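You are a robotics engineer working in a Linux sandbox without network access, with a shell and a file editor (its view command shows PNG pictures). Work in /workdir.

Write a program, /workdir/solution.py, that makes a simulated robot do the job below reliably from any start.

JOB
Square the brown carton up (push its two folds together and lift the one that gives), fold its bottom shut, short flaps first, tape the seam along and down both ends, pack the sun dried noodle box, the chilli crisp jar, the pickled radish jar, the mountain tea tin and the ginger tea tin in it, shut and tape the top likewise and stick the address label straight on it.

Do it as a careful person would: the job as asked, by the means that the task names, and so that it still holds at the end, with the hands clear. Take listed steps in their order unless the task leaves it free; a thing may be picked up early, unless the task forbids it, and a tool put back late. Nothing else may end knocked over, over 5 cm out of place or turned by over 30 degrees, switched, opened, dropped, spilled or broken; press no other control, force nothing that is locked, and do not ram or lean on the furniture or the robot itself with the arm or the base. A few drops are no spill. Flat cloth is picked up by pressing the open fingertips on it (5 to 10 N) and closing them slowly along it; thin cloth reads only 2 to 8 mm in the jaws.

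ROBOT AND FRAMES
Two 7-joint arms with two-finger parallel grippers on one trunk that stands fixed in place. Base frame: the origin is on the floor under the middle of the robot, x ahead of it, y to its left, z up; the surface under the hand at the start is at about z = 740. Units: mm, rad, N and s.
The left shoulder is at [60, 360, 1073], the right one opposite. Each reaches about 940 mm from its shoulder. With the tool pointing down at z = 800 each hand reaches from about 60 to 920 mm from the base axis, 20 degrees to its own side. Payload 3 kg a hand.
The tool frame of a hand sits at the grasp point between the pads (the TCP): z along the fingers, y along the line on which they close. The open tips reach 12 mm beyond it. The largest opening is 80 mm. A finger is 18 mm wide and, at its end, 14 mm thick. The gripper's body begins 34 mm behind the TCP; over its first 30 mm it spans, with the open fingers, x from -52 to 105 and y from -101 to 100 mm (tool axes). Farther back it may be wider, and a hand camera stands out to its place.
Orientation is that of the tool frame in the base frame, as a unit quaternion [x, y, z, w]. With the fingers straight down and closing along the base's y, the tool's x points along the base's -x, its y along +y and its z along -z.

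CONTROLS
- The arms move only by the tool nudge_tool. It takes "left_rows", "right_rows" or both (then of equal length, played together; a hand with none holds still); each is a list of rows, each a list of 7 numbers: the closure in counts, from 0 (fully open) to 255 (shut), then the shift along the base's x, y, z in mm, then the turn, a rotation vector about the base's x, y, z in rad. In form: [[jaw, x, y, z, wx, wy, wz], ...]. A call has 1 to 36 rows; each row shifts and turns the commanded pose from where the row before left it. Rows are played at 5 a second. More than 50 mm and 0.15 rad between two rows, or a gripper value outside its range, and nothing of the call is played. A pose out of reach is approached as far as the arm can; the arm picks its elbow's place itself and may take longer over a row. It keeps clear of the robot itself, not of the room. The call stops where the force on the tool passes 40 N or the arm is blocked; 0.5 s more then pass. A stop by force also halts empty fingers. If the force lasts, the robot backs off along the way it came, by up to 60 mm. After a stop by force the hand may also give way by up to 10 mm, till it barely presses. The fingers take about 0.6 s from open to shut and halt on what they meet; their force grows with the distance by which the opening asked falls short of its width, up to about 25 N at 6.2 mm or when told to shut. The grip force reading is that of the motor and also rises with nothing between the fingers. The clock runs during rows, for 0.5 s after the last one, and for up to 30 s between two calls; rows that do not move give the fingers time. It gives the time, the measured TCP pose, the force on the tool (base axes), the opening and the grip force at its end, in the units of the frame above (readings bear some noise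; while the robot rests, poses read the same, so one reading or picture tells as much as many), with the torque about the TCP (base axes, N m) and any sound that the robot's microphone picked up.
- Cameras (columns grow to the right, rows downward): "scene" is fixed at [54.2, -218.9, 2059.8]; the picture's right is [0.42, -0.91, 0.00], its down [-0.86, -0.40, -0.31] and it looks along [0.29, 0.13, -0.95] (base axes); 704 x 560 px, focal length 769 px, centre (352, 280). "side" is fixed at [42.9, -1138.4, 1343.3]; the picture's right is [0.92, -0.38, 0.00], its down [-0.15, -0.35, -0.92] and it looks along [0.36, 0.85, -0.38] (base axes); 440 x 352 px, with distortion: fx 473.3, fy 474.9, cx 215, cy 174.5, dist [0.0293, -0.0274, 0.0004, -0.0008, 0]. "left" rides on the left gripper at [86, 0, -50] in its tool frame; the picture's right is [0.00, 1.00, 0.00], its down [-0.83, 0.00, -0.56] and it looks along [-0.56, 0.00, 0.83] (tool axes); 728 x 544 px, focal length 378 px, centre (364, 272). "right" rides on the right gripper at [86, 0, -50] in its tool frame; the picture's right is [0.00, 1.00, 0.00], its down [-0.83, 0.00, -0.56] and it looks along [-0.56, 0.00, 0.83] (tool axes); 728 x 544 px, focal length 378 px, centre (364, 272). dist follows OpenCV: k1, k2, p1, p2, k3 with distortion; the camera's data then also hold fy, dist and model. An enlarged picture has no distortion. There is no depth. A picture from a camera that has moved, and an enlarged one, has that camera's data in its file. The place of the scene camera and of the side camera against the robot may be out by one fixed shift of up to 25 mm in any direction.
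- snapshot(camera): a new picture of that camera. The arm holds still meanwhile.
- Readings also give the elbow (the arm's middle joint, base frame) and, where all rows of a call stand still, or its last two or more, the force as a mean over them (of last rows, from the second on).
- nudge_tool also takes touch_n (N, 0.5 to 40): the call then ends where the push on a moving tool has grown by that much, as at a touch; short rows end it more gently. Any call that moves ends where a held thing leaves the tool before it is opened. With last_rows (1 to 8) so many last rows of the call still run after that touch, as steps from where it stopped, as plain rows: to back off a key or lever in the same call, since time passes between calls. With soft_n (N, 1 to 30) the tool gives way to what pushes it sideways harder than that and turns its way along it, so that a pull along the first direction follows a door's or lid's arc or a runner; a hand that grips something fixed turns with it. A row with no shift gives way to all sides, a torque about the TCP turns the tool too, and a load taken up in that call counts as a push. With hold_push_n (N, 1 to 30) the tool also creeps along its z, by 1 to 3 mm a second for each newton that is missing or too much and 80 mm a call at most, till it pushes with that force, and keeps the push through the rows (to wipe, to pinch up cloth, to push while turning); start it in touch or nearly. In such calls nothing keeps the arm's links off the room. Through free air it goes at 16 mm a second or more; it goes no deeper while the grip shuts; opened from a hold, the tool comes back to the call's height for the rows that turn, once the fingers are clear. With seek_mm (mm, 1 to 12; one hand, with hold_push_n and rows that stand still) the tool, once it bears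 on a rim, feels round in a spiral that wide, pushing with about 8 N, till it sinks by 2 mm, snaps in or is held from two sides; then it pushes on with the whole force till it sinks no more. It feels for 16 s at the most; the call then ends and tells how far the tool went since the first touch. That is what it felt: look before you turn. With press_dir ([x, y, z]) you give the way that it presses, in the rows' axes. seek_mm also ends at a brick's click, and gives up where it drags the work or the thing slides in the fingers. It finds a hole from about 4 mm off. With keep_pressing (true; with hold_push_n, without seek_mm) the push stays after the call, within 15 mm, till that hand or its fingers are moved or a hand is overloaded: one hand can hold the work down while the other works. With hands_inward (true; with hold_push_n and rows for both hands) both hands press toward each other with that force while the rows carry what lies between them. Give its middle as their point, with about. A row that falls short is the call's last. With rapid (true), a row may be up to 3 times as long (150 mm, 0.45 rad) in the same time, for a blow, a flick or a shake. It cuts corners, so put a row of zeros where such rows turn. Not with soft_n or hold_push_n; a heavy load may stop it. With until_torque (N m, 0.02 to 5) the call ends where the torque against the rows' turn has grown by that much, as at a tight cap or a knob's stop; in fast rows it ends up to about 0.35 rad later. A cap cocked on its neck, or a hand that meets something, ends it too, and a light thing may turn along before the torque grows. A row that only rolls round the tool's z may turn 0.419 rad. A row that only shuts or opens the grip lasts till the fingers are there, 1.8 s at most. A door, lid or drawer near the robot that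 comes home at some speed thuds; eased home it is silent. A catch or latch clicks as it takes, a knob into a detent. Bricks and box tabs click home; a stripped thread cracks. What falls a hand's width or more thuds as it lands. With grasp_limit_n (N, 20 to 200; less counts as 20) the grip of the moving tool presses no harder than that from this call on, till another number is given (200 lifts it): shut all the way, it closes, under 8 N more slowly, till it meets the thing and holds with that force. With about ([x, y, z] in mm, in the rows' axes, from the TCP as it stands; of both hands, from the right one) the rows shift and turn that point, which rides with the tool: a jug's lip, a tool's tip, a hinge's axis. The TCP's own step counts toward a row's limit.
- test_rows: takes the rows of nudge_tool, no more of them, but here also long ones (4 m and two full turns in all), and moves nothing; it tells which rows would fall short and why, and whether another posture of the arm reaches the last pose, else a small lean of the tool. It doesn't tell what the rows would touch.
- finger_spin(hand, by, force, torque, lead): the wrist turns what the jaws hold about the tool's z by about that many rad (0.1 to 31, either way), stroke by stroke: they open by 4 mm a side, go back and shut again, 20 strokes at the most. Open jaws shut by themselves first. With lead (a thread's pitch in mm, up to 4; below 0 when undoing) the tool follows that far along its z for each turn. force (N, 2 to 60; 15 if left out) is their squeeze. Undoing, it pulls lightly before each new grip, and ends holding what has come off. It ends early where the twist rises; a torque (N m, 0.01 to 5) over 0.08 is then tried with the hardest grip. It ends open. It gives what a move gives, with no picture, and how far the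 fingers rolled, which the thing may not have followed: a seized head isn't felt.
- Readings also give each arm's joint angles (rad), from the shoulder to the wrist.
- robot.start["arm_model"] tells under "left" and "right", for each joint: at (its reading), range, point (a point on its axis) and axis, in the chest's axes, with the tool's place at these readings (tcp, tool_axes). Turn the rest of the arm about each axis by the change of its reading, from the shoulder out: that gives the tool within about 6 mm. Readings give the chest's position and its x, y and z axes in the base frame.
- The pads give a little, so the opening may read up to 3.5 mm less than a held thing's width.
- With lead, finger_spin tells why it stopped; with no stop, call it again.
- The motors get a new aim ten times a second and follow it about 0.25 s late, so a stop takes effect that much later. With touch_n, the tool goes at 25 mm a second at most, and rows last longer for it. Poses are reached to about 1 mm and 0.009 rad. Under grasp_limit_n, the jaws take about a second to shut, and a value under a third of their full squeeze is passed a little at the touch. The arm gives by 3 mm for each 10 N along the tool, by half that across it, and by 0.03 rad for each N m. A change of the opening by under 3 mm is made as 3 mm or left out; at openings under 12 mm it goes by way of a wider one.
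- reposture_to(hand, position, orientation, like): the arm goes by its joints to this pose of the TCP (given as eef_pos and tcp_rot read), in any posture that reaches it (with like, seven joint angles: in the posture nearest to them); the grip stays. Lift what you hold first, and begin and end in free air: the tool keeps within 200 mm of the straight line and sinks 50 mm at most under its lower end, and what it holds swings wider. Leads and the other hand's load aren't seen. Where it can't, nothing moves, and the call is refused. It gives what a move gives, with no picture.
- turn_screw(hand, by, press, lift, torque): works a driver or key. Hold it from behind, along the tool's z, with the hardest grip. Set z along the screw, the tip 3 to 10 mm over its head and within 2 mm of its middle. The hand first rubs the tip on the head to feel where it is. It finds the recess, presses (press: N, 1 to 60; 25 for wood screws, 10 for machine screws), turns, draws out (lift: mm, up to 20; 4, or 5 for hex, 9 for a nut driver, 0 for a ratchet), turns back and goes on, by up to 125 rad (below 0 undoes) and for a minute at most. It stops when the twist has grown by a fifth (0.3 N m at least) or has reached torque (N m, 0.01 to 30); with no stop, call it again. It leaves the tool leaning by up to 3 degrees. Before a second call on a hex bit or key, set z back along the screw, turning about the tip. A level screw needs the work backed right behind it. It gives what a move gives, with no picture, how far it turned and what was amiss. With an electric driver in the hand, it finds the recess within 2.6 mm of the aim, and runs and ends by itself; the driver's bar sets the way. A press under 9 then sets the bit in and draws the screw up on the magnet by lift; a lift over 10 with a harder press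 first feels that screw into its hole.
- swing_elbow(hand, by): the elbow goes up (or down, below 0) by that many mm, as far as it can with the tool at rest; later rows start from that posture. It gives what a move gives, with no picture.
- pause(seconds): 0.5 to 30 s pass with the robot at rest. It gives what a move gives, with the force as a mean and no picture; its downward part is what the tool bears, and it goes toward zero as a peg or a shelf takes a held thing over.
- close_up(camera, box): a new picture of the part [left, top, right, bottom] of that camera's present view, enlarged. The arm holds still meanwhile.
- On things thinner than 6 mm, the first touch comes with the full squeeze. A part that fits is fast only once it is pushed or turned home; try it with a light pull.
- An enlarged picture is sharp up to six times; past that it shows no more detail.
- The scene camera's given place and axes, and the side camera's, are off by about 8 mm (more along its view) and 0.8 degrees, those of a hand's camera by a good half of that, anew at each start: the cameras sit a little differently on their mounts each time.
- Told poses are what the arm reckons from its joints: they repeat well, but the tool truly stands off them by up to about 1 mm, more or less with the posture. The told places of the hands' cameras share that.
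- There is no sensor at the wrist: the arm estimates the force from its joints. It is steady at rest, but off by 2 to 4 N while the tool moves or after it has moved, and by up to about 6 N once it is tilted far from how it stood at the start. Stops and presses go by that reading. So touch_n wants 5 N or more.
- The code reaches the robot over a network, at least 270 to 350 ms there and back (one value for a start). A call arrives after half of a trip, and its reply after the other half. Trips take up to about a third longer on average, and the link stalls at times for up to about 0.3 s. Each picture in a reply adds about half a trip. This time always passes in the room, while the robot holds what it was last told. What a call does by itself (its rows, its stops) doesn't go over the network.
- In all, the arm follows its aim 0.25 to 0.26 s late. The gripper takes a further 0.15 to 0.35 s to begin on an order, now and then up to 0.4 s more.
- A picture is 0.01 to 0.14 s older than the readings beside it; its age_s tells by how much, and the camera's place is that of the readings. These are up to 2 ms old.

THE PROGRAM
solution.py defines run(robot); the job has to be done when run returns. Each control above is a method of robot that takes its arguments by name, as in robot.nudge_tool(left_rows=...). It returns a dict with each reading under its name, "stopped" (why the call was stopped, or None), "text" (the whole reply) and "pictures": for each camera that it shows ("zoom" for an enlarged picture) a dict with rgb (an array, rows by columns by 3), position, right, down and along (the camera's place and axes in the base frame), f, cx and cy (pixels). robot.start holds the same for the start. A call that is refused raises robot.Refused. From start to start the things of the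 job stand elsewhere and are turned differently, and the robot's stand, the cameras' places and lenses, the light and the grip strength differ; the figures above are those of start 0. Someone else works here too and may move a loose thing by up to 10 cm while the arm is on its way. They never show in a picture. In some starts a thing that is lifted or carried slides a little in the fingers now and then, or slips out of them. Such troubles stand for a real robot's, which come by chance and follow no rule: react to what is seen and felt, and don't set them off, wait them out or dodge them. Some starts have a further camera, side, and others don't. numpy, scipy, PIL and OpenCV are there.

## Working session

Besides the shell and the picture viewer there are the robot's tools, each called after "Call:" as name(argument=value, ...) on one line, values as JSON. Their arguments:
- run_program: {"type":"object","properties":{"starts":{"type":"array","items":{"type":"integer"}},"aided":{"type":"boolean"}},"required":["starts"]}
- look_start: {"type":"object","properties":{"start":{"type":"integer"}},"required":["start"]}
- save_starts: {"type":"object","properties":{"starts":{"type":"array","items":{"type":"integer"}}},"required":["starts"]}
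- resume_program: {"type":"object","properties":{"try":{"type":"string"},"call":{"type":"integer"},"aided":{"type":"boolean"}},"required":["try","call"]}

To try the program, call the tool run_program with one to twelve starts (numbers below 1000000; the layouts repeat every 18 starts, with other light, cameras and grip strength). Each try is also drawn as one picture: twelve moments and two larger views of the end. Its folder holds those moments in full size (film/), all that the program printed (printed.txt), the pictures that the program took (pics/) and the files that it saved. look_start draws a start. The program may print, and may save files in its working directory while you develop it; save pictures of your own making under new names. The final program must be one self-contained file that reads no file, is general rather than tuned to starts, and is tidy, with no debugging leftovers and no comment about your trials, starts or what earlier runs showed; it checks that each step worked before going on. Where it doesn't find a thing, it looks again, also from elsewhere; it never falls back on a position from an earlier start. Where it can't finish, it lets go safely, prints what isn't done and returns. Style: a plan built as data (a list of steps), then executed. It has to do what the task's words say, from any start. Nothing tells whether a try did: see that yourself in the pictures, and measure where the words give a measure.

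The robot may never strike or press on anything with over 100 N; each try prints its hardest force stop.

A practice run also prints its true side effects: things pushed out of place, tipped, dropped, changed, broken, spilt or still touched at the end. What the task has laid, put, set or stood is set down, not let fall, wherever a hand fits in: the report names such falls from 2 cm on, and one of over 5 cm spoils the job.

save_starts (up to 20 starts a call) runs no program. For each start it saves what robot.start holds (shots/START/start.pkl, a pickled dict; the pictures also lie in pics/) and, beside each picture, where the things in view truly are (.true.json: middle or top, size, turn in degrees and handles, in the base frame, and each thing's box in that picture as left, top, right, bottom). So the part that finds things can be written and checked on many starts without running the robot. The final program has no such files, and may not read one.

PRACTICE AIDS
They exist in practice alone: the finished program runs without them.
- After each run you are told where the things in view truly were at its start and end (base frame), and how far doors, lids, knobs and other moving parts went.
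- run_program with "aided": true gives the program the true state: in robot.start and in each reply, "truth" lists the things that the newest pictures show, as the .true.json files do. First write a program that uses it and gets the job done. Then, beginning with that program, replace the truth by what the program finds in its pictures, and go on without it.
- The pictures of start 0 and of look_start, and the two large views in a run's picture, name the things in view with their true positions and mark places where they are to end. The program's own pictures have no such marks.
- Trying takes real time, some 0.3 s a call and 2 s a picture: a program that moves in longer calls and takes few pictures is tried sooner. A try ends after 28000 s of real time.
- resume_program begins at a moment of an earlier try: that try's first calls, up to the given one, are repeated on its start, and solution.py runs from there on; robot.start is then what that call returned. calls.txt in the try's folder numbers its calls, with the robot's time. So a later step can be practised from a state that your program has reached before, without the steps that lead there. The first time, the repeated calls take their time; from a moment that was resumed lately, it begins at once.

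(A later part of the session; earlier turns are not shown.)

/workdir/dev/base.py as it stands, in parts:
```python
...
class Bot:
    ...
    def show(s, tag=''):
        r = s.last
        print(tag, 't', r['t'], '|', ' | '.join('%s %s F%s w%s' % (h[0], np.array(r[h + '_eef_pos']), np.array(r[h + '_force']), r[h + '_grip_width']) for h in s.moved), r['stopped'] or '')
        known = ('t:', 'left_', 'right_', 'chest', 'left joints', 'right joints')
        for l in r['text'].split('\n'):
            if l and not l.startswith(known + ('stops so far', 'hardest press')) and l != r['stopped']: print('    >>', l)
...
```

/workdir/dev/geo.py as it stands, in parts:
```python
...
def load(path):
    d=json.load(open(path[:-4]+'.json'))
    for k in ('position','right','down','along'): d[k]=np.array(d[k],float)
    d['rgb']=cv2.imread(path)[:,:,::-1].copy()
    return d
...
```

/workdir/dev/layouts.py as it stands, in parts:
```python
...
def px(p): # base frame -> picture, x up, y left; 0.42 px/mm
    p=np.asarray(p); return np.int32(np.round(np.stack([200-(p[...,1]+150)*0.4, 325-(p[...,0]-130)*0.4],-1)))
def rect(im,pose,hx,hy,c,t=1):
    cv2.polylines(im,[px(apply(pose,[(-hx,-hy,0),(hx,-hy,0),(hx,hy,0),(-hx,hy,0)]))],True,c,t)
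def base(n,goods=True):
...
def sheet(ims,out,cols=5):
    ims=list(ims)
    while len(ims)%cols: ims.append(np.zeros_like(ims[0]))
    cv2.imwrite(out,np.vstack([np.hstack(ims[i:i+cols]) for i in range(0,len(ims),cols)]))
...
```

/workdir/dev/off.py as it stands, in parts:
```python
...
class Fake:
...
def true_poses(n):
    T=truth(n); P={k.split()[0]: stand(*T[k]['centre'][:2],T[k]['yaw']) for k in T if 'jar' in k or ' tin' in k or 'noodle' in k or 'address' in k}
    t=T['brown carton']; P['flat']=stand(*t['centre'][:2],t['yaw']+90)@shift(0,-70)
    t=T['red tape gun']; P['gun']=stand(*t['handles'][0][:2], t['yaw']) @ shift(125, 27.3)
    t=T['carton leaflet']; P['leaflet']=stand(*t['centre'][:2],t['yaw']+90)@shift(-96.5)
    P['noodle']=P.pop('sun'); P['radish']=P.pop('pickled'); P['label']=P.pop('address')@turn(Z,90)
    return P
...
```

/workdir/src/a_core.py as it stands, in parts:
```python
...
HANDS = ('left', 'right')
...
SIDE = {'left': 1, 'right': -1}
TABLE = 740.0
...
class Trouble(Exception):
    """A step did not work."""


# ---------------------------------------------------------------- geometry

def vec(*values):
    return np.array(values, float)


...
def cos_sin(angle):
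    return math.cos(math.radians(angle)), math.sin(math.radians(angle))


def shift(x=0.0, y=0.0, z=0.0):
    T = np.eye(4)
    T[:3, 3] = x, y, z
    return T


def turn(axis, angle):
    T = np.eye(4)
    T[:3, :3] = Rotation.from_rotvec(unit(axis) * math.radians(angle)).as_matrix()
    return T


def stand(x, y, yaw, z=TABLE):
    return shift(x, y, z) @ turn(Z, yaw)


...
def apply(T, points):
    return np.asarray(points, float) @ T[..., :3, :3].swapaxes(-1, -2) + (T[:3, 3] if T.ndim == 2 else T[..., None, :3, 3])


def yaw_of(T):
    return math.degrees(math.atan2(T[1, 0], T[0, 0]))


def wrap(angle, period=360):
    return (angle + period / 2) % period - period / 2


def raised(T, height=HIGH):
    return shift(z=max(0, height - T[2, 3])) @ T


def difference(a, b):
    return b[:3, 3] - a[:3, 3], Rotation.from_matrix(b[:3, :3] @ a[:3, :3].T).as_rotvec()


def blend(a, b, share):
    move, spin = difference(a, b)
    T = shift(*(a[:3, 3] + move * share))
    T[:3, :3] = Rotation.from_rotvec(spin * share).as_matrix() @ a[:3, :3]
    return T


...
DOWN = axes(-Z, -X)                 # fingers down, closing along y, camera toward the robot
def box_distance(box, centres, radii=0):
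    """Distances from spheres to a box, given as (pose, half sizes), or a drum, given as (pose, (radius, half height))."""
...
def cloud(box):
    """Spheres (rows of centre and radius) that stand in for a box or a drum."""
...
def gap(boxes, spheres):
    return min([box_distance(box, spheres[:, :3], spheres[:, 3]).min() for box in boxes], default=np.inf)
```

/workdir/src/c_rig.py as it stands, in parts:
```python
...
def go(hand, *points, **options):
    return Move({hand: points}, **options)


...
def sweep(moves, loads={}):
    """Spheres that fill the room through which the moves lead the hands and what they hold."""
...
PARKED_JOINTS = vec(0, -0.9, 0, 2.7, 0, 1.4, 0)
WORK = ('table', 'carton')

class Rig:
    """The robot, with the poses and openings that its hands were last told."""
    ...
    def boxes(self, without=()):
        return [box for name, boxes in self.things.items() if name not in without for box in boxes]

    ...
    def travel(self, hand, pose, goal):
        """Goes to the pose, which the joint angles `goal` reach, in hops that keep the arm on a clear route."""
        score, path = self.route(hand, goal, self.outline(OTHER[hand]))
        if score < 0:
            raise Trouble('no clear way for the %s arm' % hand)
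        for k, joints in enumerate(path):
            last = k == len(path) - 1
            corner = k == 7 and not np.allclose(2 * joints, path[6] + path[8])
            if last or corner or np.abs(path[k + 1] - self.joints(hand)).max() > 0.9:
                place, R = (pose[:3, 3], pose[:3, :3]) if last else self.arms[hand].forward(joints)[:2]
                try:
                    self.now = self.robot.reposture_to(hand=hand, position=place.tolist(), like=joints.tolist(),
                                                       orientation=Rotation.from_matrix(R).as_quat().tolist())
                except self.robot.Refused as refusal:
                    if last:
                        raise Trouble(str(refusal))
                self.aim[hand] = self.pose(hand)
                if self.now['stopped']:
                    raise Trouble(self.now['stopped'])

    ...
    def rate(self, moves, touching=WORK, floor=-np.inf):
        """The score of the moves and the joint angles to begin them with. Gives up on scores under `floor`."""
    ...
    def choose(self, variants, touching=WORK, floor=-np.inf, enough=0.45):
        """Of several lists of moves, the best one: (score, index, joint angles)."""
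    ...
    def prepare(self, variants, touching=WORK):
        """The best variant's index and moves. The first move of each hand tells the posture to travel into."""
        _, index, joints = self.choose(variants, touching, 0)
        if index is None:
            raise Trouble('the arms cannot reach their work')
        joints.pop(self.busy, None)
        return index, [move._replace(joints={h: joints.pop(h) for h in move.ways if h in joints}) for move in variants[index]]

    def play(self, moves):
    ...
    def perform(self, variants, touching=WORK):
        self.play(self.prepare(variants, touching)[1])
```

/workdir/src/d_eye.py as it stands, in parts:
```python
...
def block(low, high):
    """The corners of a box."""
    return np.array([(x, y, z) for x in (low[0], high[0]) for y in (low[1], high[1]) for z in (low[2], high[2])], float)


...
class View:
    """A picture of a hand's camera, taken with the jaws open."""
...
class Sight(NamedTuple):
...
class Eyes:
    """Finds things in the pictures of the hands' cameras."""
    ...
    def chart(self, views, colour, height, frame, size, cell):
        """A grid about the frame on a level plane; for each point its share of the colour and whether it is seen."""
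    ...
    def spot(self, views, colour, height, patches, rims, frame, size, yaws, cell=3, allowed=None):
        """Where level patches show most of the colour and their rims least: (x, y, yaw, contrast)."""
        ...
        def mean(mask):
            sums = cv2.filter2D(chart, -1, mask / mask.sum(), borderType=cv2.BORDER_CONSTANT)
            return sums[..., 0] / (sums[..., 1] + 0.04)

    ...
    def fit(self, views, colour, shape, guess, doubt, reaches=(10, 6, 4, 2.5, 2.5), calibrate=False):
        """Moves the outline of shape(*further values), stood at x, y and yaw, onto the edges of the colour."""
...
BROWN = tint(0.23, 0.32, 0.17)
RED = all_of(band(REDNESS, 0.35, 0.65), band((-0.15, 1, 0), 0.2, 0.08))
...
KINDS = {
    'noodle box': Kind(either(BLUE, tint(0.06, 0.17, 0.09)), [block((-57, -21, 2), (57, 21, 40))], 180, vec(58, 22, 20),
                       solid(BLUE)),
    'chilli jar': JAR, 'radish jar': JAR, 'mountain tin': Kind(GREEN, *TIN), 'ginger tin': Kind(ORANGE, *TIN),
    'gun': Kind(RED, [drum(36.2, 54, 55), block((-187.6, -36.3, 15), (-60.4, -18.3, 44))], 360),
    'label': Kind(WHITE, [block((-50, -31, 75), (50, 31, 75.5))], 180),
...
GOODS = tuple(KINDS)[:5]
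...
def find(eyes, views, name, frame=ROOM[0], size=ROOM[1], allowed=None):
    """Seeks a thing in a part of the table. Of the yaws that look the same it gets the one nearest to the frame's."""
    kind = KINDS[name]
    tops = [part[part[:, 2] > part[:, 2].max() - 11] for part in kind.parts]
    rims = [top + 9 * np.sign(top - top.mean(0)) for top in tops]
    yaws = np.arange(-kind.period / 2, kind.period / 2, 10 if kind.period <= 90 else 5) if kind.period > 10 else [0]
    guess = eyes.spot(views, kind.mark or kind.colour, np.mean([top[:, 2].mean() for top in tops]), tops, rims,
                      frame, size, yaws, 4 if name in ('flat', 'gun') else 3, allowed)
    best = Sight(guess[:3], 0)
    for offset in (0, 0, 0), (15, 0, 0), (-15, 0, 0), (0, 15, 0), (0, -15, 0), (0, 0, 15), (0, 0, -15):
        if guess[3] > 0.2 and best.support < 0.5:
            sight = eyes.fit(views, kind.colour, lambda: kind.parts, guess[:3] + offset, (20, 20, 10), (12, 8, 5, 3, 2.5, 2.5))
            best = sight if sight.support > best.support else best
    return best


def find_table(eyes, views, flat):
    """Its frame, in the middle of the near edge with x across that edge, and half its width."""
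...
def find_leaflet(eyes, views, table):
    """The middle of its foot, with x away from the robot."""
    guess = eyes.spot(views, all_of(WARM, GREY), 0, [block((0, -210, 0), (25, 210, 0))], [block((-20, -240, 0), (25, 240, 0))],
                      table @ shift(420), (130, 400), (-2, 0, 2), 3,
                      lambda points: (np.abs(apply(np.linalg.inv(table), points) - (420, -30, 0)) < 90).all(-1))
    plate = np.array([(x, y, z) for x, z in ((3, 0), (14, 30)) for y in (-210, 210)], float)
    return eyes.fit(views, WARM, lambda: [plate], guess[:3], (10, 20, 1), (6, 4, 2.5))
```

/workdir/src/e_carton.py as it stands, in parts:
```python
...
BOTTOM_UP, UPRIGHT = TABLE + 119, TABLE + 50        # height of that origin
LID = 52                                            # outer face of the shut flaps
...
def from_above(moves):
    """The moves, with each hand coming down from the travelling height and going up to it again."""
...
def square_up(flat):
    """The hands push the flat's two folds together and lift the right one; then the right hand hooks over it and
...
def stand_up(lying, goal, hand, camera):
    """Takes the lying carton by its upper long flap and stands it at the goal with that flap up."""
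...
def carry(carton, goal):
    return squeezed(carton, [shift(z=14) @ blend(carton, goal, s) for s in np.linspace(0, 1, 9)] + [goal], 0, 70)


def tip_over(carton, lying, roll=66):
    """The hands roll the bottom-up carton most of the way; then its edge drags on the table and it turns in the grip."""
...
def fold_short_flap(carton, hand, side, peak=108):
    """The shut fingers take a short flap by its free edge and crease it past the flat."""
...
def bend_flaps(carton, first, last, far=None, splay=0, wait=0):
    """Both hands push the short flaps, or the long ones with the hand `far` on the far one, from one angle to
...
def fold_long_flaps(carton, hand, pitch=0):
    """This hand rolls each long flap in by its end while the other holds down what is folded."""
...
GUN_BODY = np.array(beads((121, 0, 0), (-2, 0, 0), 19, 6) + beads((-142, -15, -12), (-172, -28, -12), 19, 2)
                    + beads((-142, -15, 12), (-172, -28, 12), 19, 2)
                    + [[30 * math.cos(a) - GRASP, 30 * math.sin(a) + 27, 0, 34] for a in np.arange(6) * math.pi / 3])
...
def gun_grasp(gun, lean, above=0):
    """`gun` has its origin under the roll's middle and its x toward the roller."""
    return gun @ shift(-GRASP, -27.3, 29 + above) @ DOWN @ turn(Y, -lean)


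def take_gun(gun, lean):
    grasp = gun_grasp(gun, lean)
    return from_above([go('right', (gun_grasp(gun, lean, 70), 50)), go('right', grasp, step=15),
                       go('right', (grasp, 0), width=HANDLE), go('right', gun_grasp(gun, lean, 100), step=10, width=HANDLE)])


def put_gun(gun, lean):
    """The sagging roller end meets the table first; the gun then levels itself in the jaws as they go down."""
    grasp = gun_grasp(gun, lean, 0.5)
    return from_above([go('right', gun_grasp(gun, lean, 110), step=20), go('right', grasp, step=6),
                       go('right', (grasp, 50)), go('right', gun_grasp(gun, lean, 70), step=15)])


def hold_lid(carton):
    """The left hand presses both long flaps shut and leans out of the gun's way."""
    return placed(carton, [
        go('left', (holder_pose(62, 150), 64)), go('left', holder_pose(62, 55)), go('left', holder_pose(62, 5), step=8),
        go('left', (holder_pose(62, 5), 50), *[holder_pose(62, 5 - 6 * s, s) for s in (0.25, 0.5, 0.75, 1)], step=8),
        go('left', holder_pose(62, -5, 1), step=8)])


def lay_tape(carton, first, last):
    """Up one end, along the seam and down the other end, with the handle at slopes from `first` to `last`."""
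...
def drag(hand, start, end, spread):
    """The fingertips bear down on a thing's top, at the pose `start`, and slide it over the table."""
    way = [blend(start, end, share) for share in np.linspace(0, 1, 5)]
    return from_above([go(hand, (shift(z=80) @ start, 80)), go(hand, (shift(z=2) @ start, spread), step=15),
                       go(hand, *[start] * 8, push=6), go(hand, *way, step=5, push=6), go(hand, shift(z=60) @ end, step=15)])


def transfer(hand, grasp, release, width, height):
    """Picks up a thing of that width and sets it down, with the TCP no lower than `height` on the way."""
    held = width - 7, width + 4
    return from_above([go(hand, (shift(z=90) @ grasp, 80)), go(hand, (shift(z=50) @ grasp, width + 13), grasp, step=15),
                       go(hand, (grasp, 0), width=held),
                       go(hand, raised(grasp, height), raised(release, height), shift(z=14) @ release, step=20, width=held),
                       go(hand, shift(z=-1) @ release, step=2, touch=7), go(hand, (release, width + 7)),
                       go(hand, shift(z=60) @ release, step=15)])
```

```bash
cd /workdir; python3 - <<'EOF'
s=open('src/a_core.py').read()
s=s.replace('''    """A step did not work."""
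''','''    """A step did not work."""


class OutOfReach(Trouble):
    """The arms have no way to do something, and did not try."""
''')
open('src/a_core.py','w').write(s)
s=open('src/c_rig.py').read()
s=s.replace("raise Trouble('no clear way for the %s arm' % hand)","raise OutOfReach('no clear way for the %s arm' % hand)").replace("raise Trouble(str(refusal))","raise OutOfReach(str(refusal))").replace("raise Trouble('the arms cannot reach their work')","raise OutOfReach('the arms cannot reach their work')")
s=s.replace("WORK = ('table', 'carton')","WORK = ('table', 'flat', 'carton')")
open('src/c_rig.py','w').write(s)
s=open('src/d_eye.py').read()
s=s.replace("guess[:3] + offset, (20, 20, 10), (12, 8, 5, 3, 2.5, 2.5))","guess[:3] + offset, doubt, (12, 8, 5, 3, 2.5, 2.5))")
s=s.replace("    best = Sight(guess[:3], 0)\n","    best, doubt = Sight(guess[:3], 0), (20, 20, 10 if len(yaws) > 1 else 0.01)\n")
s=s.replace("(0, 0, 15), (0, 0, -15):\n        if guess[3] > 0.2 and best.support < 0.5:","(0, 0, 15), (0, 0, -15):\n        if guess[3] > 0.2 and best.support < 0.5 and abs(offset[2]) < kind.period:")
s+='''

HINGES = [(turn(Z, 90) @ shift(102, 0, 44), 68), (turn(Z, -90) @ shift(102, 0, 44), 68),
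          (shift(72, 0, 48), 98), (turn(Z, 180) @ shift(72, 0, 48), 98)]


def standing_boxes(height, *flaps):
    """A carton whose frame is that high over the table, with its left, right, far and near flaps leaning outward."""
    return [(shift(z=height / 2 + 23), (74, 104, height / 2 + 23))] + [
        (shift(z=height) @ hinge @ turn(Y, angle) @ shift(z=35.5), (2, half, 35.5)) for (hinge, half), angle in zip(HINGES, flaps)]


def standing_parts(height):
    return lambda *flaps: [apply(pose, block(-vec(*half), half)) for pose, half in standing_boxes(height, *flaps)]


def lying_parts(length):
    """A carton on its side, reaching that far behind its middle. Its upper wall lies `skew` to the left of the lower."""
    def shape(skew):
        top = 8 + math.sqrt(max(140 ** 2 - skew ** 2, 1))
        return [np.array([(x, y + skew * (z / top - 0.5), z) for x in (-118, length) for y in (-104, 104) for z in (0, top)])]
    return shape


def find_carton(eyes, views, shape, guess, doubt):
    """Seeks the carton where it is expected, then all round that place."""
    best = eyes.fit(views, BROWN, shape, guess, doubt, (16, 10, 6, 4, 2.5, 2.5))
    if best.support < 0.6:
        body = shape(*guess[3:])[0]
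        rough = eyes.spot(views, BROWN, body[:, 2].mean(), [body], [body + 50 * np.sign(body)], stand(*guess[:3]),
                          (330, 330), [0], 6)
        for yaw in (0, 20, -20, 40, -40):
            start = np.r_[rough[:2], guess[2] + yaw, guess[3:]]
            sight = eyes.fit(views, BROWN, shape, start, doubt, (40, 30, 20, 14, 10, 6, 4, 2.5, 2.5))
            best = sight if sight.support > best.support else best
    return best
'''
open('src/d_eye.py','w').write(s)
s=open('src/e_carton.py').read()
s=s.replace("go('right', (gun_grasp(gun, lean, 70), 50)), go('right', grasp, step=15),","go('right', (gun_grasp(gun, lean, 150), 80)),\n                       go('right', (gun_grasp(gun, lean, 70), 50)), go('right', grasp, step=15),")
old=s[s.index("def transfer("):]
new='''def pick(hand, grasp, width):
    return [go(hand, (shift(z=110) @ grasp, 80)), go(hand, (shift(z=50) @ grasp, width + 13), step=30),
            go(hand, grasp, step=10), go(hand, (grasp, 0), width=(width - 7, width + 4))]


def transfer(hand, grasp, width, out, height, release):
    """Picks up a thing of that width, draws it `out`, carries it with the TCP at that height and sets it down."""
    free = shift(*out, 3) @ grasp
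    return from_above(pick(hand, grasp, width) + [
        go(hand, free, step=4),
        go(hand, raised(free, height), raised(release, height), shift(z=14) @ release, step=20, width=(width - 7, width + 4)),
        go(hand, shift(z=-1) @ release, step=2, touch=7), go(hand, (release, width + 7)),
        go(hand, shift(z=60) @ release, step=15)])
'''
s=s.replace(old,new)
open('src/e_carton.py','w').write(s)
EOF
cat > src/g_job.py <<'EOF'


# ---------------------------------------------------------------- what is known about the work

BODIES = {name: [(shift(z=KINDS[name].size[2]), KINDS[name].size['jar' in name:])] for name in GOODS}
BODIES.update({
    'gun': [(shift(z=29), (50, 29)), (shift(-125, -27.3, 29), (65, 13, 17)), (shift(75, -45, 29), (40, 28, 29))],
    'label': [(shift(33, 0, 37.5), (60, 60, 37.5)), (shift(z=74), (50, 31, 1))],
    'leaflet': [(shift(48, 0, 133) @ turn(Y, 20), (5, 210, 141))],
    'flat': [(shift(z=7), (118, 169, 7))]})
STRAIGHT = (0, 0, 0, 0)             # angles of the left, right, far and near flaps


def bodies(name, pose):
    return [(pose @ offset, half) for offset, half in BODIES[name]]


def carton_boxes(carton, flaps):
    if carton[2, 2] < 0.5:
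        return [(carton, (74, 104, 119))]
    height = carton[2, 3] - TABLE
    return [(carton @ shift(z=-height) @ offset, half) for offset, half in standing_boxes(height, *flaps)]


def filling(boxes):
    return np.vstack([cloud(box) for box in boxes])


def lying_at(pose):
    return stand(*pose[:2, 3], yaw_of(pose), TABLE + 74) @ turn(Y, -90)


def distance(a, b):
    """How far apart two poses are, with 100 mm for each radian."""
    move, spin = difference(a, b)
    return np.linalg.norm(move) + 100 * np.linalg.norm(spin)


def look_pose(target, bearing, elevation, range_):
    """The tool pose from which the hand's camera looks at the target."""
    c, s = cos_sin(elevation)
    camera = shift(*target) @ turn(Z, bearing) @ shift(-range_ * c, 0, range_ * s)
    return camera @ turn(Y, elevation - 56) @ DOWN @ shift(-86, 0, 50)


class Task(NamedTuple):
    """Something to be done on the carton."""
    variants: object                # gives the lists of moves that would do it, for a pose of the carton
    flaps: tuple = STRAIGHT         # the most room that the flaps take meanwhile
    touching: tuple = WORK
    loads: dict = {}


class Job:
    def __init__(self, robot):
        self.rig, self.eyes = Rig(robot), Eyes()
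        self.at = {}                                # the poses of the things on the table
        self.table = self.half_width = None
        self.bench = None                           # where the flat is to be squared up
        self.carton, self.flaps = None, STRAIGHT

    def note(self, name, pose):
        self.at[name], self.rig.things[name] = pose, bodies(name, pose)

    def forget(self, name):
        del self.at[name], self.rig.things[name]

    def note_carton(self, pose, flaps):
        self.carton, self.flaps, self.rig.things['carton'] = pose, tuple(flaps), carton_boxes(pose, flaps)

    @property
    def goods(self):
        return [name for name in GOODS if name in self.at]

    def on_table(self, points):
        return apply(np.linalg.inv(self.table), points)

    def inset(self, points):
        """How far the outermost of the points lies inside the table's near and side edges."""
        x, y, _ = self.on_table(points).T
        return min(x.min(), self.half_width - np.abs(y).max())

    # ------------------------------------------------------------ looking

    def snap(self, hand):
        return View(hand, self.rig.robot.snapshot(camera=hand)['pictures'][hand])

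    def look(self, hand, poses):
        """A view from the first of the poses that is easy to reach, as a list; empty if none can be reached."""
        try:
            self.rig.perform([[go(hand, (pose, 80))] for pose in poses], ())
        except OutOfReach:
            return []
        return [self.snap(hand)]

    def look_round(self, target, bearing=50, range_=430):
        """A view of the target from each hand."""
        views = [view for hand in HANDS for view in self.look(hand, [
            look_pose(target, -SIDE[hand] * (bearing + aside), elevation, range_)
            for elevation in (56, 68) for aside in (0, -15, 15, -30, 30)])]
        self.track(views)
        return views

    def seek(self, views, name, frame, size):
        """Seeks a thing before the leaflet and apart from the things that are known."""
        def allowed(points):
            before = apply(np.linalg.inv(self.at['leaflet']), points)
            free = (before[..., 0] < -15) | (np.abs(before[..., 1]) > 225)
            for other in set(self.at) & {'gun', *GOODS} - {name}:
                apart = 200 if other == 'gun' and name in GOODS else 42
                free &= np.linalg.norm(points[..., :2] - self.at[other][:2, 3], axis=-1) > apart
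            return free
        return find(self.eyes, views, name, frame, size, allowed)

    def track(self, views):
        """Notes where the loose things are now. Gives the names of those that the views show."""
        seen = []
        for name in [name for name in self.at if name != 'leaflet']:
            sight = self.seek(views, name, self.at[name], 2 * [140 + 1.3 * np.abs(KINDS[name].parts[0][:, :2]).max()])
            if sight.support > (0.3 if distance(sight.pose, self.at[name]) < 10 else 0.55):
                self.note(name, sight.pose)
                seen.append(name)
        return seen

    def see_flat(self):
        for bearing in (50, 20, 80):
            if 'flat' in self.track(self.look_round(self.at['flat'][:3, 3], bearing)):
                return self.at['flat']
        raise Trouble('the flat carton is not to be seen')

    def see_carton(self, shape, expected, further, doubt):
        views = []
        for bearing, range_ in ((50, 430), (25, 480), (75, 480)):
            views += self.look_round(vec(*expected[:2, 3], TABLE + 90), bearing, range_)
            guess = np.r_[expected[:2, 3], yaw_of(expected), further]
            sight = find_carton(self.eyes, views, shape, guess, np.r_[30, 30, 15, doubt])
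            if sight.support > 0.5:
                return sight.values
        raise Trouble('the carton is not to be seen as it should be')

    def see_lying(self, expected, length):
        """Notes where the carton lies and gives its skew."""
        *place, skew = self.see_carton(lying_parts(length), expected, [0], [30])
        self.note_carton(lying_at(stand(*place)), STRAIGHT)
        return skew

    def see_standing(self, expected, flaps):
        values = self.see_carton(standing_parts(expected[2, 3] - TABLE), expected, flaps, [20] * 4)
        self.note_carton(stand(*values[:3], expected[2, 3]), values[3:])

    def approach(self, name, plan, options, touching=WORK):
        """Hovers over a thing till a look confirms its place. Gives the best option and the rest of its moves."""
        for _ in range(4):
            planned = self.at[name]
            index, moves = self.rig.prepare([plan(planned, *option) for option in options], touching + (name,))
            self.rig.play(moves[:2])
            if name not in self.track([self.snap(*moves[0].ways)]):
                self.look_round(planned[:3, 3], range_=330)
            elif distance(planned, self.at[name]) < 10:
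                return options[index], plan(self.at[name], *options[index])[2:]
        raise Trouble('the %s is not to be seen' % name)

    # ------------------------------------------------------------ choosing places for the carton

    def ease(self, tasks, carton, floor, enough):
        """The score of the hardest of the tasks with the carton at that pose."""
        things, loads = dict(self.rig.things), self.rig.loads
        score = enough
        for task in tasks:
            self.rig.things['carton'], self.rig.loads = carton_boxes(carton, task.flaps), task.loads
            score = min(score, (gap(self.rig.boxes(task.touching), filling(self.rig.things['carton'])) - 2) / 40)
            if score > floor:
                score = min(score, self.rig.choose(task.variants(carton), task.touching, floor, score)[0])
            if score <= floor:
                break
        self.rig.things, self.rig.loads = things, loads
        return score

    def station(self, tasks, near):
        """A pose on the table, not far from the given one, at which the tasks are easy."""
        poses = [stand(x, y, yaw, near[2, 3]) for x in range(380, 800, 20) for y in range(-360, 60, 25) for yaw in range(-45, 50, 15)]
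        poses = [pose for pose in poses if self.inset(apply(pose, [(-72, 0, 0), (0, 104, 0), (0, -104, 0)])) > 8]
        best = 0, None
        for count, pose in enumerate(sorted(poses, key=lambda pose: distance(pose, near))):
            enough = 0.26 - 0.0004 * count
            if best[1] is not None and best[0] >= enough:
                break
            score = self.ease(tasks, pose, best[0], 0.26)
            best = (score, pose) if score > best[0] else best
        if best[1] is None:
            raise OutOfReach('there is no place for the carton where the arms can work on it')
        return best[1]

    def stage(self, task, near):
        """Brings the standing carton to where the task is easy, unless it is there."""
        for limit in (0.14, 0.05, 0):
            if self.ease([task], self.carton, limit, 0.15) > limit:
                return
            carried = Task(lambda goal: [carry(self.carton, goal)], self.flaps)
            goal = self.station([task, carried], stand(*near, self.carton[2, 3]))
            self.rig.perform(carried.variants(goal))
            self.see_standing(goal, self.flaps)
EOF
cat > src/h_steps.py <<'EOF'


# ---------------------------------------------------------------- steps: looking over the table and making room

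def survey(job):
    """Finds everything, and how the cameras sit on their mounts."""
    rig, eyes = job.rig, job.eyes
    rig.things['unseen'] = [(shift(1300, 0, 700), (680, 3000, 305))]
    views = [view for hand in HANDS for view in job.look(hand, [shift(340, 200 * SIDE[hand], 1170) @ DOWN])]
    flat = find(eyes, views, 'flat')
    for hand in HANDS[::-1]:
        for bearing in (0, 90, -90, 180):
            views += job.look(hand, [look_pose(flat.pose[:3, 3], flat.values[2] + bearing + aside, elevation, 430)
                                     for elevation in (62, 72) for aside in (0, 25, -25)])
    flat = eyes.fit(views, BROWN, lambda: KINDS['flat'].parts, flat.values, (20, 20, 10), (14, 8, 5, 3, 2.5), True)
    table = find_table(eyes, views, flat.pose)
    job.table, job.half_width = table.pose, table.values[3]
    sights = {'flat': flat, 'leaflet': find_leaflet(eyes, views, job.table)}
    for name in ('flat', 'leaflet', 'gun', 'label') + GOODS:
        sight = sights.get(name) or job.seek(views, name, job.table @ shift(200), (300, job.half_width + 60))
        if sight.support < 0.2:
            raise Trouble('the %s is not to be seen' % name)
        job.note(name, sight.pose)
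    jars = sorted((job.at[name] for name in GOODS[1:3]), key=lambda jar: -eyes.chart(views, RED, 50, jar, (30, 30), 3)[1][..., 0].mean())
    for name, jar in zip(GOODS[1:3], jars):
        job.note(name, jar)
    del rig.things['unseen']


WORK_STRIP = 168                    # the carton needs the table up to this far left of its middle
NOODLES = GOODS[0]


def grip_width(name):
    return 2 * KINDS[name].size[1]


def grip(name, yaw):
    """The tool's pose in the frame of one of the goods. It is held by its top, since the hand does not fit into the carton."""
    return shift(z=42 if name == NOODLES else 58) @ turn(Z, yaw) @ DOWN


def yaws(name):
    return sorted(range(-180, 180, max(30, KINDS[name].period)), key=abs)


def drawn_out(job):
    """Where the noodle box has to be for the hand to fit between it and the leaflet; None if it is there."""
    leaflet, box = job.at['leaflet'], job.at[NOODLES]
    missing = apply(np.linalg.inv(leaflet), box[:3, 3])[0] + 84
    return shift(*-leaflet[:3, 0] * missing) @ box if missing > 5 else None


def choose_bench(job):
    """Picks the place for squaring up: the flat's own, or a better one near it."""
    flat, noodles = job.at['flat'], drawn_out(job)
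    fixed = job.rig.boxes(WORK + GOODS) + ([] if noodles is None else bodies(NOODLES, noodles))
    places = [job.table @ stand(x, y, yaw, 0) for x in range(80, 200, 15) for y in range(-20, 90, 15) for yaw in (0, -10)]
    best = -0.1, None
    for place in sorted([flat] + places, key=lambda place: distance(place, flat)):
        cost = 0 if place is flat else 0.03 + 0.001 * distance(place, flat)
        floor = max(0, best[0] + cost)
        if floor < 0.2 and gap(fixed, filling(bodies('flat', place))) > 5:
            score = min(0.2, job.rig.rate(square_up(place), WORK + GOODS, floor)[0])
            best = (score - cost, place) if score > floor else best
    if best[1] is None:
        raise OutOfReach('there is no place to square the carton up')
    job.bench = best[1]


def arrangement(job):
    """The fewest moves, as (name, goal), that put the goods out of the way and leave room for the fingers round each."""
    path = [box for share in np.linspace(0, 1, 4) for box in bodies('flat', blend(job.at['flat'], job.bench, share))]
    needed = np.vstack([sweep(square_up(job.bench)), filling(path)])
    needed, fixed = needed[needed[:, 2] - needed[:, 3] < TABLE + 80], job.rig.boxes(WORK + GOODS)

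    def aside(name, pose):
        own = bodies(name, pose)
        spheres = filling(own)
        return (job.on_table(spheres[:, :3])[:, 1] - spheres[:, 3]).min() > WORK_STRIP and gap(own, needed) > 7

    def handy(name, pose):
        hands = [sweep([go('left', (pose @ grip(name, yaw), grip_width(name) + 13))]) for yaw in yaws(name)]
        return (job.inset(filling(bodies(name, pose))[:, :3]) > 9 and gap(fixed, filling(bodies(name, pose))) > 9 and any(
            gap(fixed, hand) > 8 and (job.on_table(hand[:, :3])[:, 1] - hand[:, 3]).min() > WORK_STRIP - 15 for hand in hands))

    def spots(name, turns):
        poses = [job.table @ stand(x, y, yaw, 0) for x in range(35, 300, 10) for y in range(195, 350, 10) for yaw in turns]
        return np.array([pose for pose in poses if aside(name, pose) and handy(name, pose)]).reshape(-1, 4, 4)

    def room(name, pose, others):
        return box_distance(bodies(name, pose)[0], others[:, :3, 3] + 20 * Z, 26)

    rng, small = np.random.default_rng(0), [name for name in job.goods if name != NOODLES]
    stay = [name for name in job.goods if aside(name, job.at[name])]
    small_spots, long_spots = spots('ginger tin', [0]), [job.at[NOODLES]] if NOODLES in stay else spots(NOODLES, (0, 90))
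    best = -np.inf, None
    for attempt in range(400 if len(small_spots) and len(long_spots) else 0):
        goal, at, moves, tightest = long_spots[attempt % len(long_spots)], dict(job.at), [], 24
        for name in rng.permutation(small):
            if name not in stay or NOODLES not in stay and room(NOODLES, goal, at[name][None])[0] < 22:
                gaps = np.min([room(other, at[other], small_spots) for other in job.goods if other != name]
                              + [room(NOODLES, goal, small_spots)], axis=0)
                k = np.argmax(np.minimum(gaps, 24) + rng.uniform(0, 3, len(gaps)))
                at[name], tightest = small_spots[k], min(tightest, gaps[k])
                moves.append((str(name), at[name]))
        score = tightest - 4 * len(moves)
        if tightest > 8 and score > best[0]:
            best = score, moves + [(NOODLES, goal)] * (NOODLES not in stay)
    if best[1] is None:
        raise OutOfReach('there is no room to put the goods aside')
    return best[1]


def move_good(job, name, goals, height):
    """Takes one of the goods to one of these poses."""
    option, moves = job.approach(name, *good_moves(job, name, goals, height))
    job.rig.play(moves)
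    return option[2]


def good_moves(job, name, goals, height):
    """A plan for `approach` and its options."""
    def plan(pose, hand, yaw, goal):
        under = min(0, box_distance((job.at['label'], (50, 31, 999)), pose[:3, 3], 36))
        return transfer(hand, pose @ grip(name, yaw), grip_width(name), 1.5 * under * job.at['label'][:2, 0],
                        height + grip(name, 0)[2, 3], goal @ grip(name, 0))

    def fits(yaw):
        return gap(job.rig.things.get('carton', []), sweep(pick('left', job.at[name] @ grip(name, yaw), 60))) > 4

    options = [(hand, yaw, goal) for hand in HANDS for yaw in filter(fits, yaws(name)) for goal in goals]
    return plan, sorted(options, key=lambda o: distance(job.at[name] @ grip(name, o[1]), o[2] @ grip(name, 0)))


def put_aside(job, name, goal):
    job.note(name, move_good(job, name, [goal @ turn(Z, yaw) for yaw in yaws(name)], TABLE + 83))


def clear_goods(job):
    for _ in range(8):
        moves = arrangement(job)
        if not moves or moves[0][0] == NOODLES and drawn_out(job) is not None:
            return
        put_aside(job, *moves[0])
    raise Trouble('the goods do not stay aside')


def slide_flat(job):
    for _ in range(4):
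        flat = job.see_flat()
        if distance(flat, job.bench) < 7:
            return
        pressed = [shift(z=10) @ turn(Z, yaw) @ DOWN for yaw in (0, 90, -90)]
        job.rig.perform([drag(hand, flat @ tool, job.bench @ tool, 70) for tool in pressed for hand in HANDS[::-1]], WORK + (NOODLES,))
        job.note('flat', job.bench)
    raise Trouble('the flat does not slide')


def draw_out_noodles(job):
    def plan(box, hand, yaw):
        tool = shift(z=52) @ turn(Z, yaw) @ DOWN
        return drag(hand, box @ tool, goal @ tool, 60)

    for _ in range(3):
        goal = drawn_out(job)
        if goal is None:
            return
        job.rig.play(job.approach(NOODLES, plan, [(hand, yaw) for hand in HANDS for yaw in (90, -90)])[1])
        job.track([job.snap(min(HANDS, key=lambda hand: distance(job.rig.aim[hand], goal)))])
    raise Trouble('the noodle box does not slide')


# ---------------------------------------------------------------- steps on the carton

def square(job):
    flat = job.see_flat()
    job.rig.perform([square_up(flat)])
    job.forget('flat')
    job.note_carton(lying_at(flat), STRAIGHT)
    if abs(job.see_lying(flat, 118)) > 12:
        raise Trouble('the walls are not square')


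SPREAD, LID_DOWN = (75, 75, 68, 68), (-85, -85, -75, -75)
SHORT_FLAPS = [Task(lambda carton, side=side: [fold_short_flap(carton, hand, side) for hand in HANDS[::side]]) for side in (-1, 1)]
LONG_FLAPS = Task(lambda carton: [fold_long_flaps(carton, hand, pitch) for pitch in (0, 15) for hand in HANDS])
TAPE = Task(lambda carton: [from_above(hold_lid(carton) + lay_tape(carton, 122, 22))], LID_DOWN, WORK + ('gun',), {'right': GUN_BODY})
EASY_FOLDING, EASY_TAPING, EASY_TIPPING = (430, -160, -15), (400, -180, -25), (460, -150, 0)


def bending(first, last, long, wait=0):
    hands = [('right', 13), ('left', 0), ('left', 13)] if long else [(None, 0)]
    widest = max(first, last)
    return Task(lambda carton: [bend_flaps(carton, first, last, far, splay, wait) for far, splay in hands],
                (*SPREAD[:2], widest, widest) if long else (widest, widest, 0, 0))


def do(job, task):
    job.rig.perform(task.variants(job.carton), task.touching)


def stand_carton(job, height, tasks):
    standing = Task(lambda goal: [stand_up(job.carton, goal, hand, camera) for hand in HANDS for camera in (1, -1)])
    goal = job.station(tasks + [standing], stand(*EASY_FOLDING, height))
    job.rig.perform(standing.variants(goal))
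    job.note_carton(goal, STRAIGHT)
    job.see_standing(goal, STRAIGHT)


def stand_bottom_up(job):
    stand_carton(job, BOTTOM_UP, [LONG_FLAPS] + SHORT_FLAPS)


def fold_short_bottom_flaps(job):
    for task in SHORT_FLAPS:
        do(job, task)
    job.see_standing(job.carton, (-55, -55, 0, 0))


def fold_long(job):
    do(job, LONG_FLAPS)
    job.see_standing(job.carton, LID_DOWN)


def tape(job):
    rig, leans = job.rig, [(0,), (8,), (-8,), (16,), (24,), (32,)]
    job.stage(TAPE, EASY_TAPING)
    (lean,), moves = job.approach('gun', take_gun, leans)
    rig.play(moves)
    rig.loads = TAPE.loads
    do(job, TAPE)
    rig.loads = {}
    rig.perform([put_gun(job.at['gun'], lean)], TAPE.touching)
    job.see_standing(job.carton, (-90,) * 4)


def tip(job):
    def variants(carton):
        places = [carton @ shift(back) for back in (0, 30, 60)]
        return [tip_over(carton, lying_at(place)) for place in places if job.inset(apply(place, [(-108, 90, 0), (-108, -90, 0)])) > 0
                and gap(job.rig.boxes(WORK), cloud((place @ shift(-20), (150, 104, 110)))) > 8]

    job.stage(Task(variants, job.flaps), EASY_TIPPING)
    index, moves = job.rig.prepare(variants(job.carton))
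    job.rig.play(moves)
    place = job.carton @ shift(30 * index)
    job.note_carton(lying_at(place), STRAIGHT)
    job.see_lying(place, LID)


SLOTS = dict(zip(GOODS, [(0, 0), (32, -55), (-32, -55), (32, 55), (-32, 55)]))


def slots(carton, name):
    """The poses in which one of the goods may stand in the carton, such that the jaws close along the seam."""
    return [carton @ stand(*SLOTS[name], yaw, -42 + 20 * (name == NOODLES) * 0.6) for yaw in (0, 180)]


def stand_upright(job):
    def packing(name):
        def variants(carton):
            plan, options = good_moves(job, name, slots(carton, name), TABLE + 135)
            return [plan(job.at[name], *option) for option in options]
        return Task(variants, SPREAD, WORK + GOODS)

    stand_carton(job, UPRIGHT, [bending(0, 140, False), bending(0, 130, True), LONG_FLAPS._replace(touching=WORK + GOODS)]
                 + [packing(name) for name in job.goods])


def spread_flaps(job):
    do(job, bending(0, 140, False))
    do(job, bending(0, 130, True))
    job.see_standing(job.carton, SPREAD)


def pack(job, name):
    move_good(job, name, slots(job.carton, name), TABLE + 135)
    job.forget(name)


def fold_short_top_flaps(job):
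    job.see_standing(job.carton, job.flaps)
    do(job, bending(max(job.flaps[:2]), -103, False, 20))
    do(job, bending(max(job.flaps[2:]), 0, True, 20))
    job.see_standing(job.carton, (-55, -55, 0, 0))


PLAN = [
    ('look over the table', survey),
    ('choose a place for squaring up', choose_bench),
    ('put the goods aside', clear_goods),
    ('slide the flat into place', slide_flat),
    ('draw the noodle box away from the leaflet', draw_out_noodles),
    ('put the noodle box aside', clear_goods),
    ('square the carton up', square),
    ('stand it bottom up', stand_bottom_up),
    ('fold the short bottom flaps', fold_short_bottom_flaps),
    ('fold the long bottom flaps', fold_long),
    ('tape the bottom', tape),
    ('tip the carton over', tip),
    ('stand it upright', stand_upright),
    ('spread the top flaps', spread_flaps),
    *[('pack the ' + name, pack, name) for name in GOODS],
    ('fold the short top flaps', fold_short_top_flaps),
    ('fold the long top flaps', fold_long),
    ('tape the top', tape),
]
EOF
cat > dev/dry.py <<'EOF'
"""dry run of the plan with perfect execution"""
exec(open('/workdir/dev/layouts.py').read())
from multiprocessing import Pool
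NAMES={'chilli':'chilli jar','radish':'radish jar','mountain':'mountain tin','ginger':'ginger tin','noodle':'noodle box','gun':'gun','label':'label','leaflet':'leaflet','flat':'flat'}
def world(n):
    job=Job(Fake(n)); P=true_poses(n); P['gun']=P['gun']@shift(5.2)
    job.table,job.half_width=pickle.load(open(f'/tmp/table{n}.pkl','rb'))
    if abs(wrap(yaw_of(P['label'])-yaw_of(job.table)))>90: P['label']=P['label']@turn(Z,180)
    for k,v in P.items(): job.note(NAMES[k],v)
    return job
LOG=[]
def _prepare(self, variants, touching=WORK, f=Rig.prepare):
    LOG.append('%.2f'%self.choose(variants,touching,-9)[0]); return f(self,variants,touching)
Rig.prepare=_prepare; Rig.play=lambda s,m:None
Job.snap=lambda s,h:None; Job.track=lambda s,v:list(s.at); Job.see_flat=lambda s:s.at['flat']
Job.see_carton=lambda s,shape,e,further,d:(LOG.append('@%d,%d,%d'%(*e[:2,3],round(yaw_of(e)))) if not LOG or s.carton is None or distance(e,s.carton)>1 or 1 else 0,np.r_[e[:2,3],yaw_of(e),further])[1]
def _draw(job):
    g=drawn_out(job)
    if g is not None:
        LOG.append('%.2f'%job.rig.choose([drag(h,job.at[NOODLES]@t,g@t,60) for h in HANDS for t in [shift(z=52)@turn(Z,y)@DOWN for y in (90,-90)]],WORK+(NOODLES,))[0]); job.note(NOODLES,g)
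def picture(n,job):
    im=base(n,False)
    for k,p in job.at.items():
        if 'jar' in k: cv2.circle(im,tuple(px(p[:3,3]).tolist()),10,(0,160,200),1)
        if 'tin' in k: rect(im,p,23.5,23.5,(0,140,0))
        if 'noodle' in k: rect(im,p,58,22,(255,0,0))
        if 'flat' in k: rect(im,p,118,169,(30,90,160))
    return im
def dry(n,last=99):
    job=world(n); out=[]; im=None
    for k,(text,step,*args) in enumerate(PLAN[1:last],1):
        LOG.clear(); t0=time.time()
        try: (_draw if step is draw_out_noodles else step)(job,*args)
        except Trouble as e: out.append('%s FAIL %s %s'%(step.__name__,LOG,e)); break
        if step is choose_bench: LOG.append(str((np.linalg.inv(job.table)@job.bench)[:2,3].round().tolist()))
        if k==5: im=picture(n,job)
        out.append('%s %s%s'%(step.__name__[:7],' '.join(LOG),' (%.0fs)'%(time.time()-t0) if time.time()-t0>8 else ''))
    return '%d: '%n+'|'.join(out), picture(n,job) if im is None else im
if __name__=='__main__':
    last=int(sys.argv[1]); ns=[int(a) for a in sys.argv[2:]] or range(18)
    with Pool(2) as p: R=p.starmap(dry,[(n,last) for n in ns],1)
    print('\n'.join(r[0] for r in R)); sheet([r[1] for r in R],'/workdir/pics/lay.png')
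EOF
time OMP_NUM_THREADS=1 python3 dev/dry.py 7
```

```text
0: choose_ [170.0, 55.0] (13s)|clear_goods FAIL [] there is no room to put the goods aside
1: choose_ [170.0, 10.0]|clear_g 0.45 0.34 0.58|slide_f 0.47|draw_ou 0.32|clear_g 0.20|square 0.13 @529,-211,0
2: choose_ [170.0, 10.0]|clear_g 0.45 0.51 0.53|slide_f 0.45|draw_ou 0.43|clear_g 0.21|square 0.17 @430,-259,0
3: choose_ [155.0, 40.0]|clear_goods FAIL ['0.18', '0.60', '0.36', '0.36', '0.36', '0.36', '0.36', '0.36'] the goods do not stay aside
4: choose_ [185.0, 25.0] (15s)|clear_g 0.48 0.46 0.45|slide_f 0.62|draw_ou 0.20|clear_g 0.21|square 0.15 @444,-143,0
5: choose_ [170.0, 40.0] (13s)|clear_goods FAIL ['0.61', '0.31', '0.60', '0.60', '0.60', '0.60', '0.60', '0.60'] the goods do not stay aside
6: choose_ [185.0, 25.0]|clear_g 0.58 0.54 0.45|slide_f 0.62|draw_ou 0.46|clear_goods FAIL ['-0.05'] the arms cannot reach their work
7: choose_ [140.0, 10.0]|clear_goods FAIL ['0.32', '-0.03'] the arms cannot reach their work
8: choose_ [155.0, 40.0]|clear_goods FAIL [] there is no room to put the goods aside
9: choose_ [170.0, 10.0]|clear_g 0.45 0.45|slide_f 0.62|draw_ou 0.46|clear_g 0.10|square 0.21 @480,-161,0
10: choose_ [185.0, 10.0]|clear_g 0.60 0.52 0.51 0.46 0.07|slide_f 0.62|draw_ou |clear_g |square 0.19 @445,-159,0
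11: choose_ [185.0, 40.0] (15s)|clear_g 0.31 0.41 0.41 (14s)|slide_f 0.60|draw_ou 0.53|clear_g 0.17|square 0.15 @447,-77,0
12: choose_ [139.0, 3.0]|clear_g 0.49|slide_f |draw_ou 0.45|clear_g 0.10|square 0.15 @450,-116,-3
13: choose_ [185.0, 40.0]|clear_g 0.49 0.52 0.50 0.54|slide_f 0.62|draw_ou 0.42|clear_goods FAIL ['-0.03'] the arms cannot reach their work
14: choose_ [140.0, 10.0]|clear_g 0.36 0.60 0.36 0.53|slide_f 0.62|draw_ou 0.42|clear_g 0.21|square 0.20 @451,-159,0
15: choose_ [155.0, 25.0]|clear_goods FAIL ['0.19', '-0.01'] the arms cannot reach their work
16: choose_ [95.0, 25.0]|clear_goods FAIL [] there is no room to put the goods aside
17: choose_ [185.0, 40.0]|clear_g 0.54 0.45 0.60 0.53|slide_f 0.47|draw_ou 0.64|clear_goods FAIL ['-0.03'] the arms cannot reach their work
real	1m49.358s
user	3m33.339s
sys	0m1.382s
```

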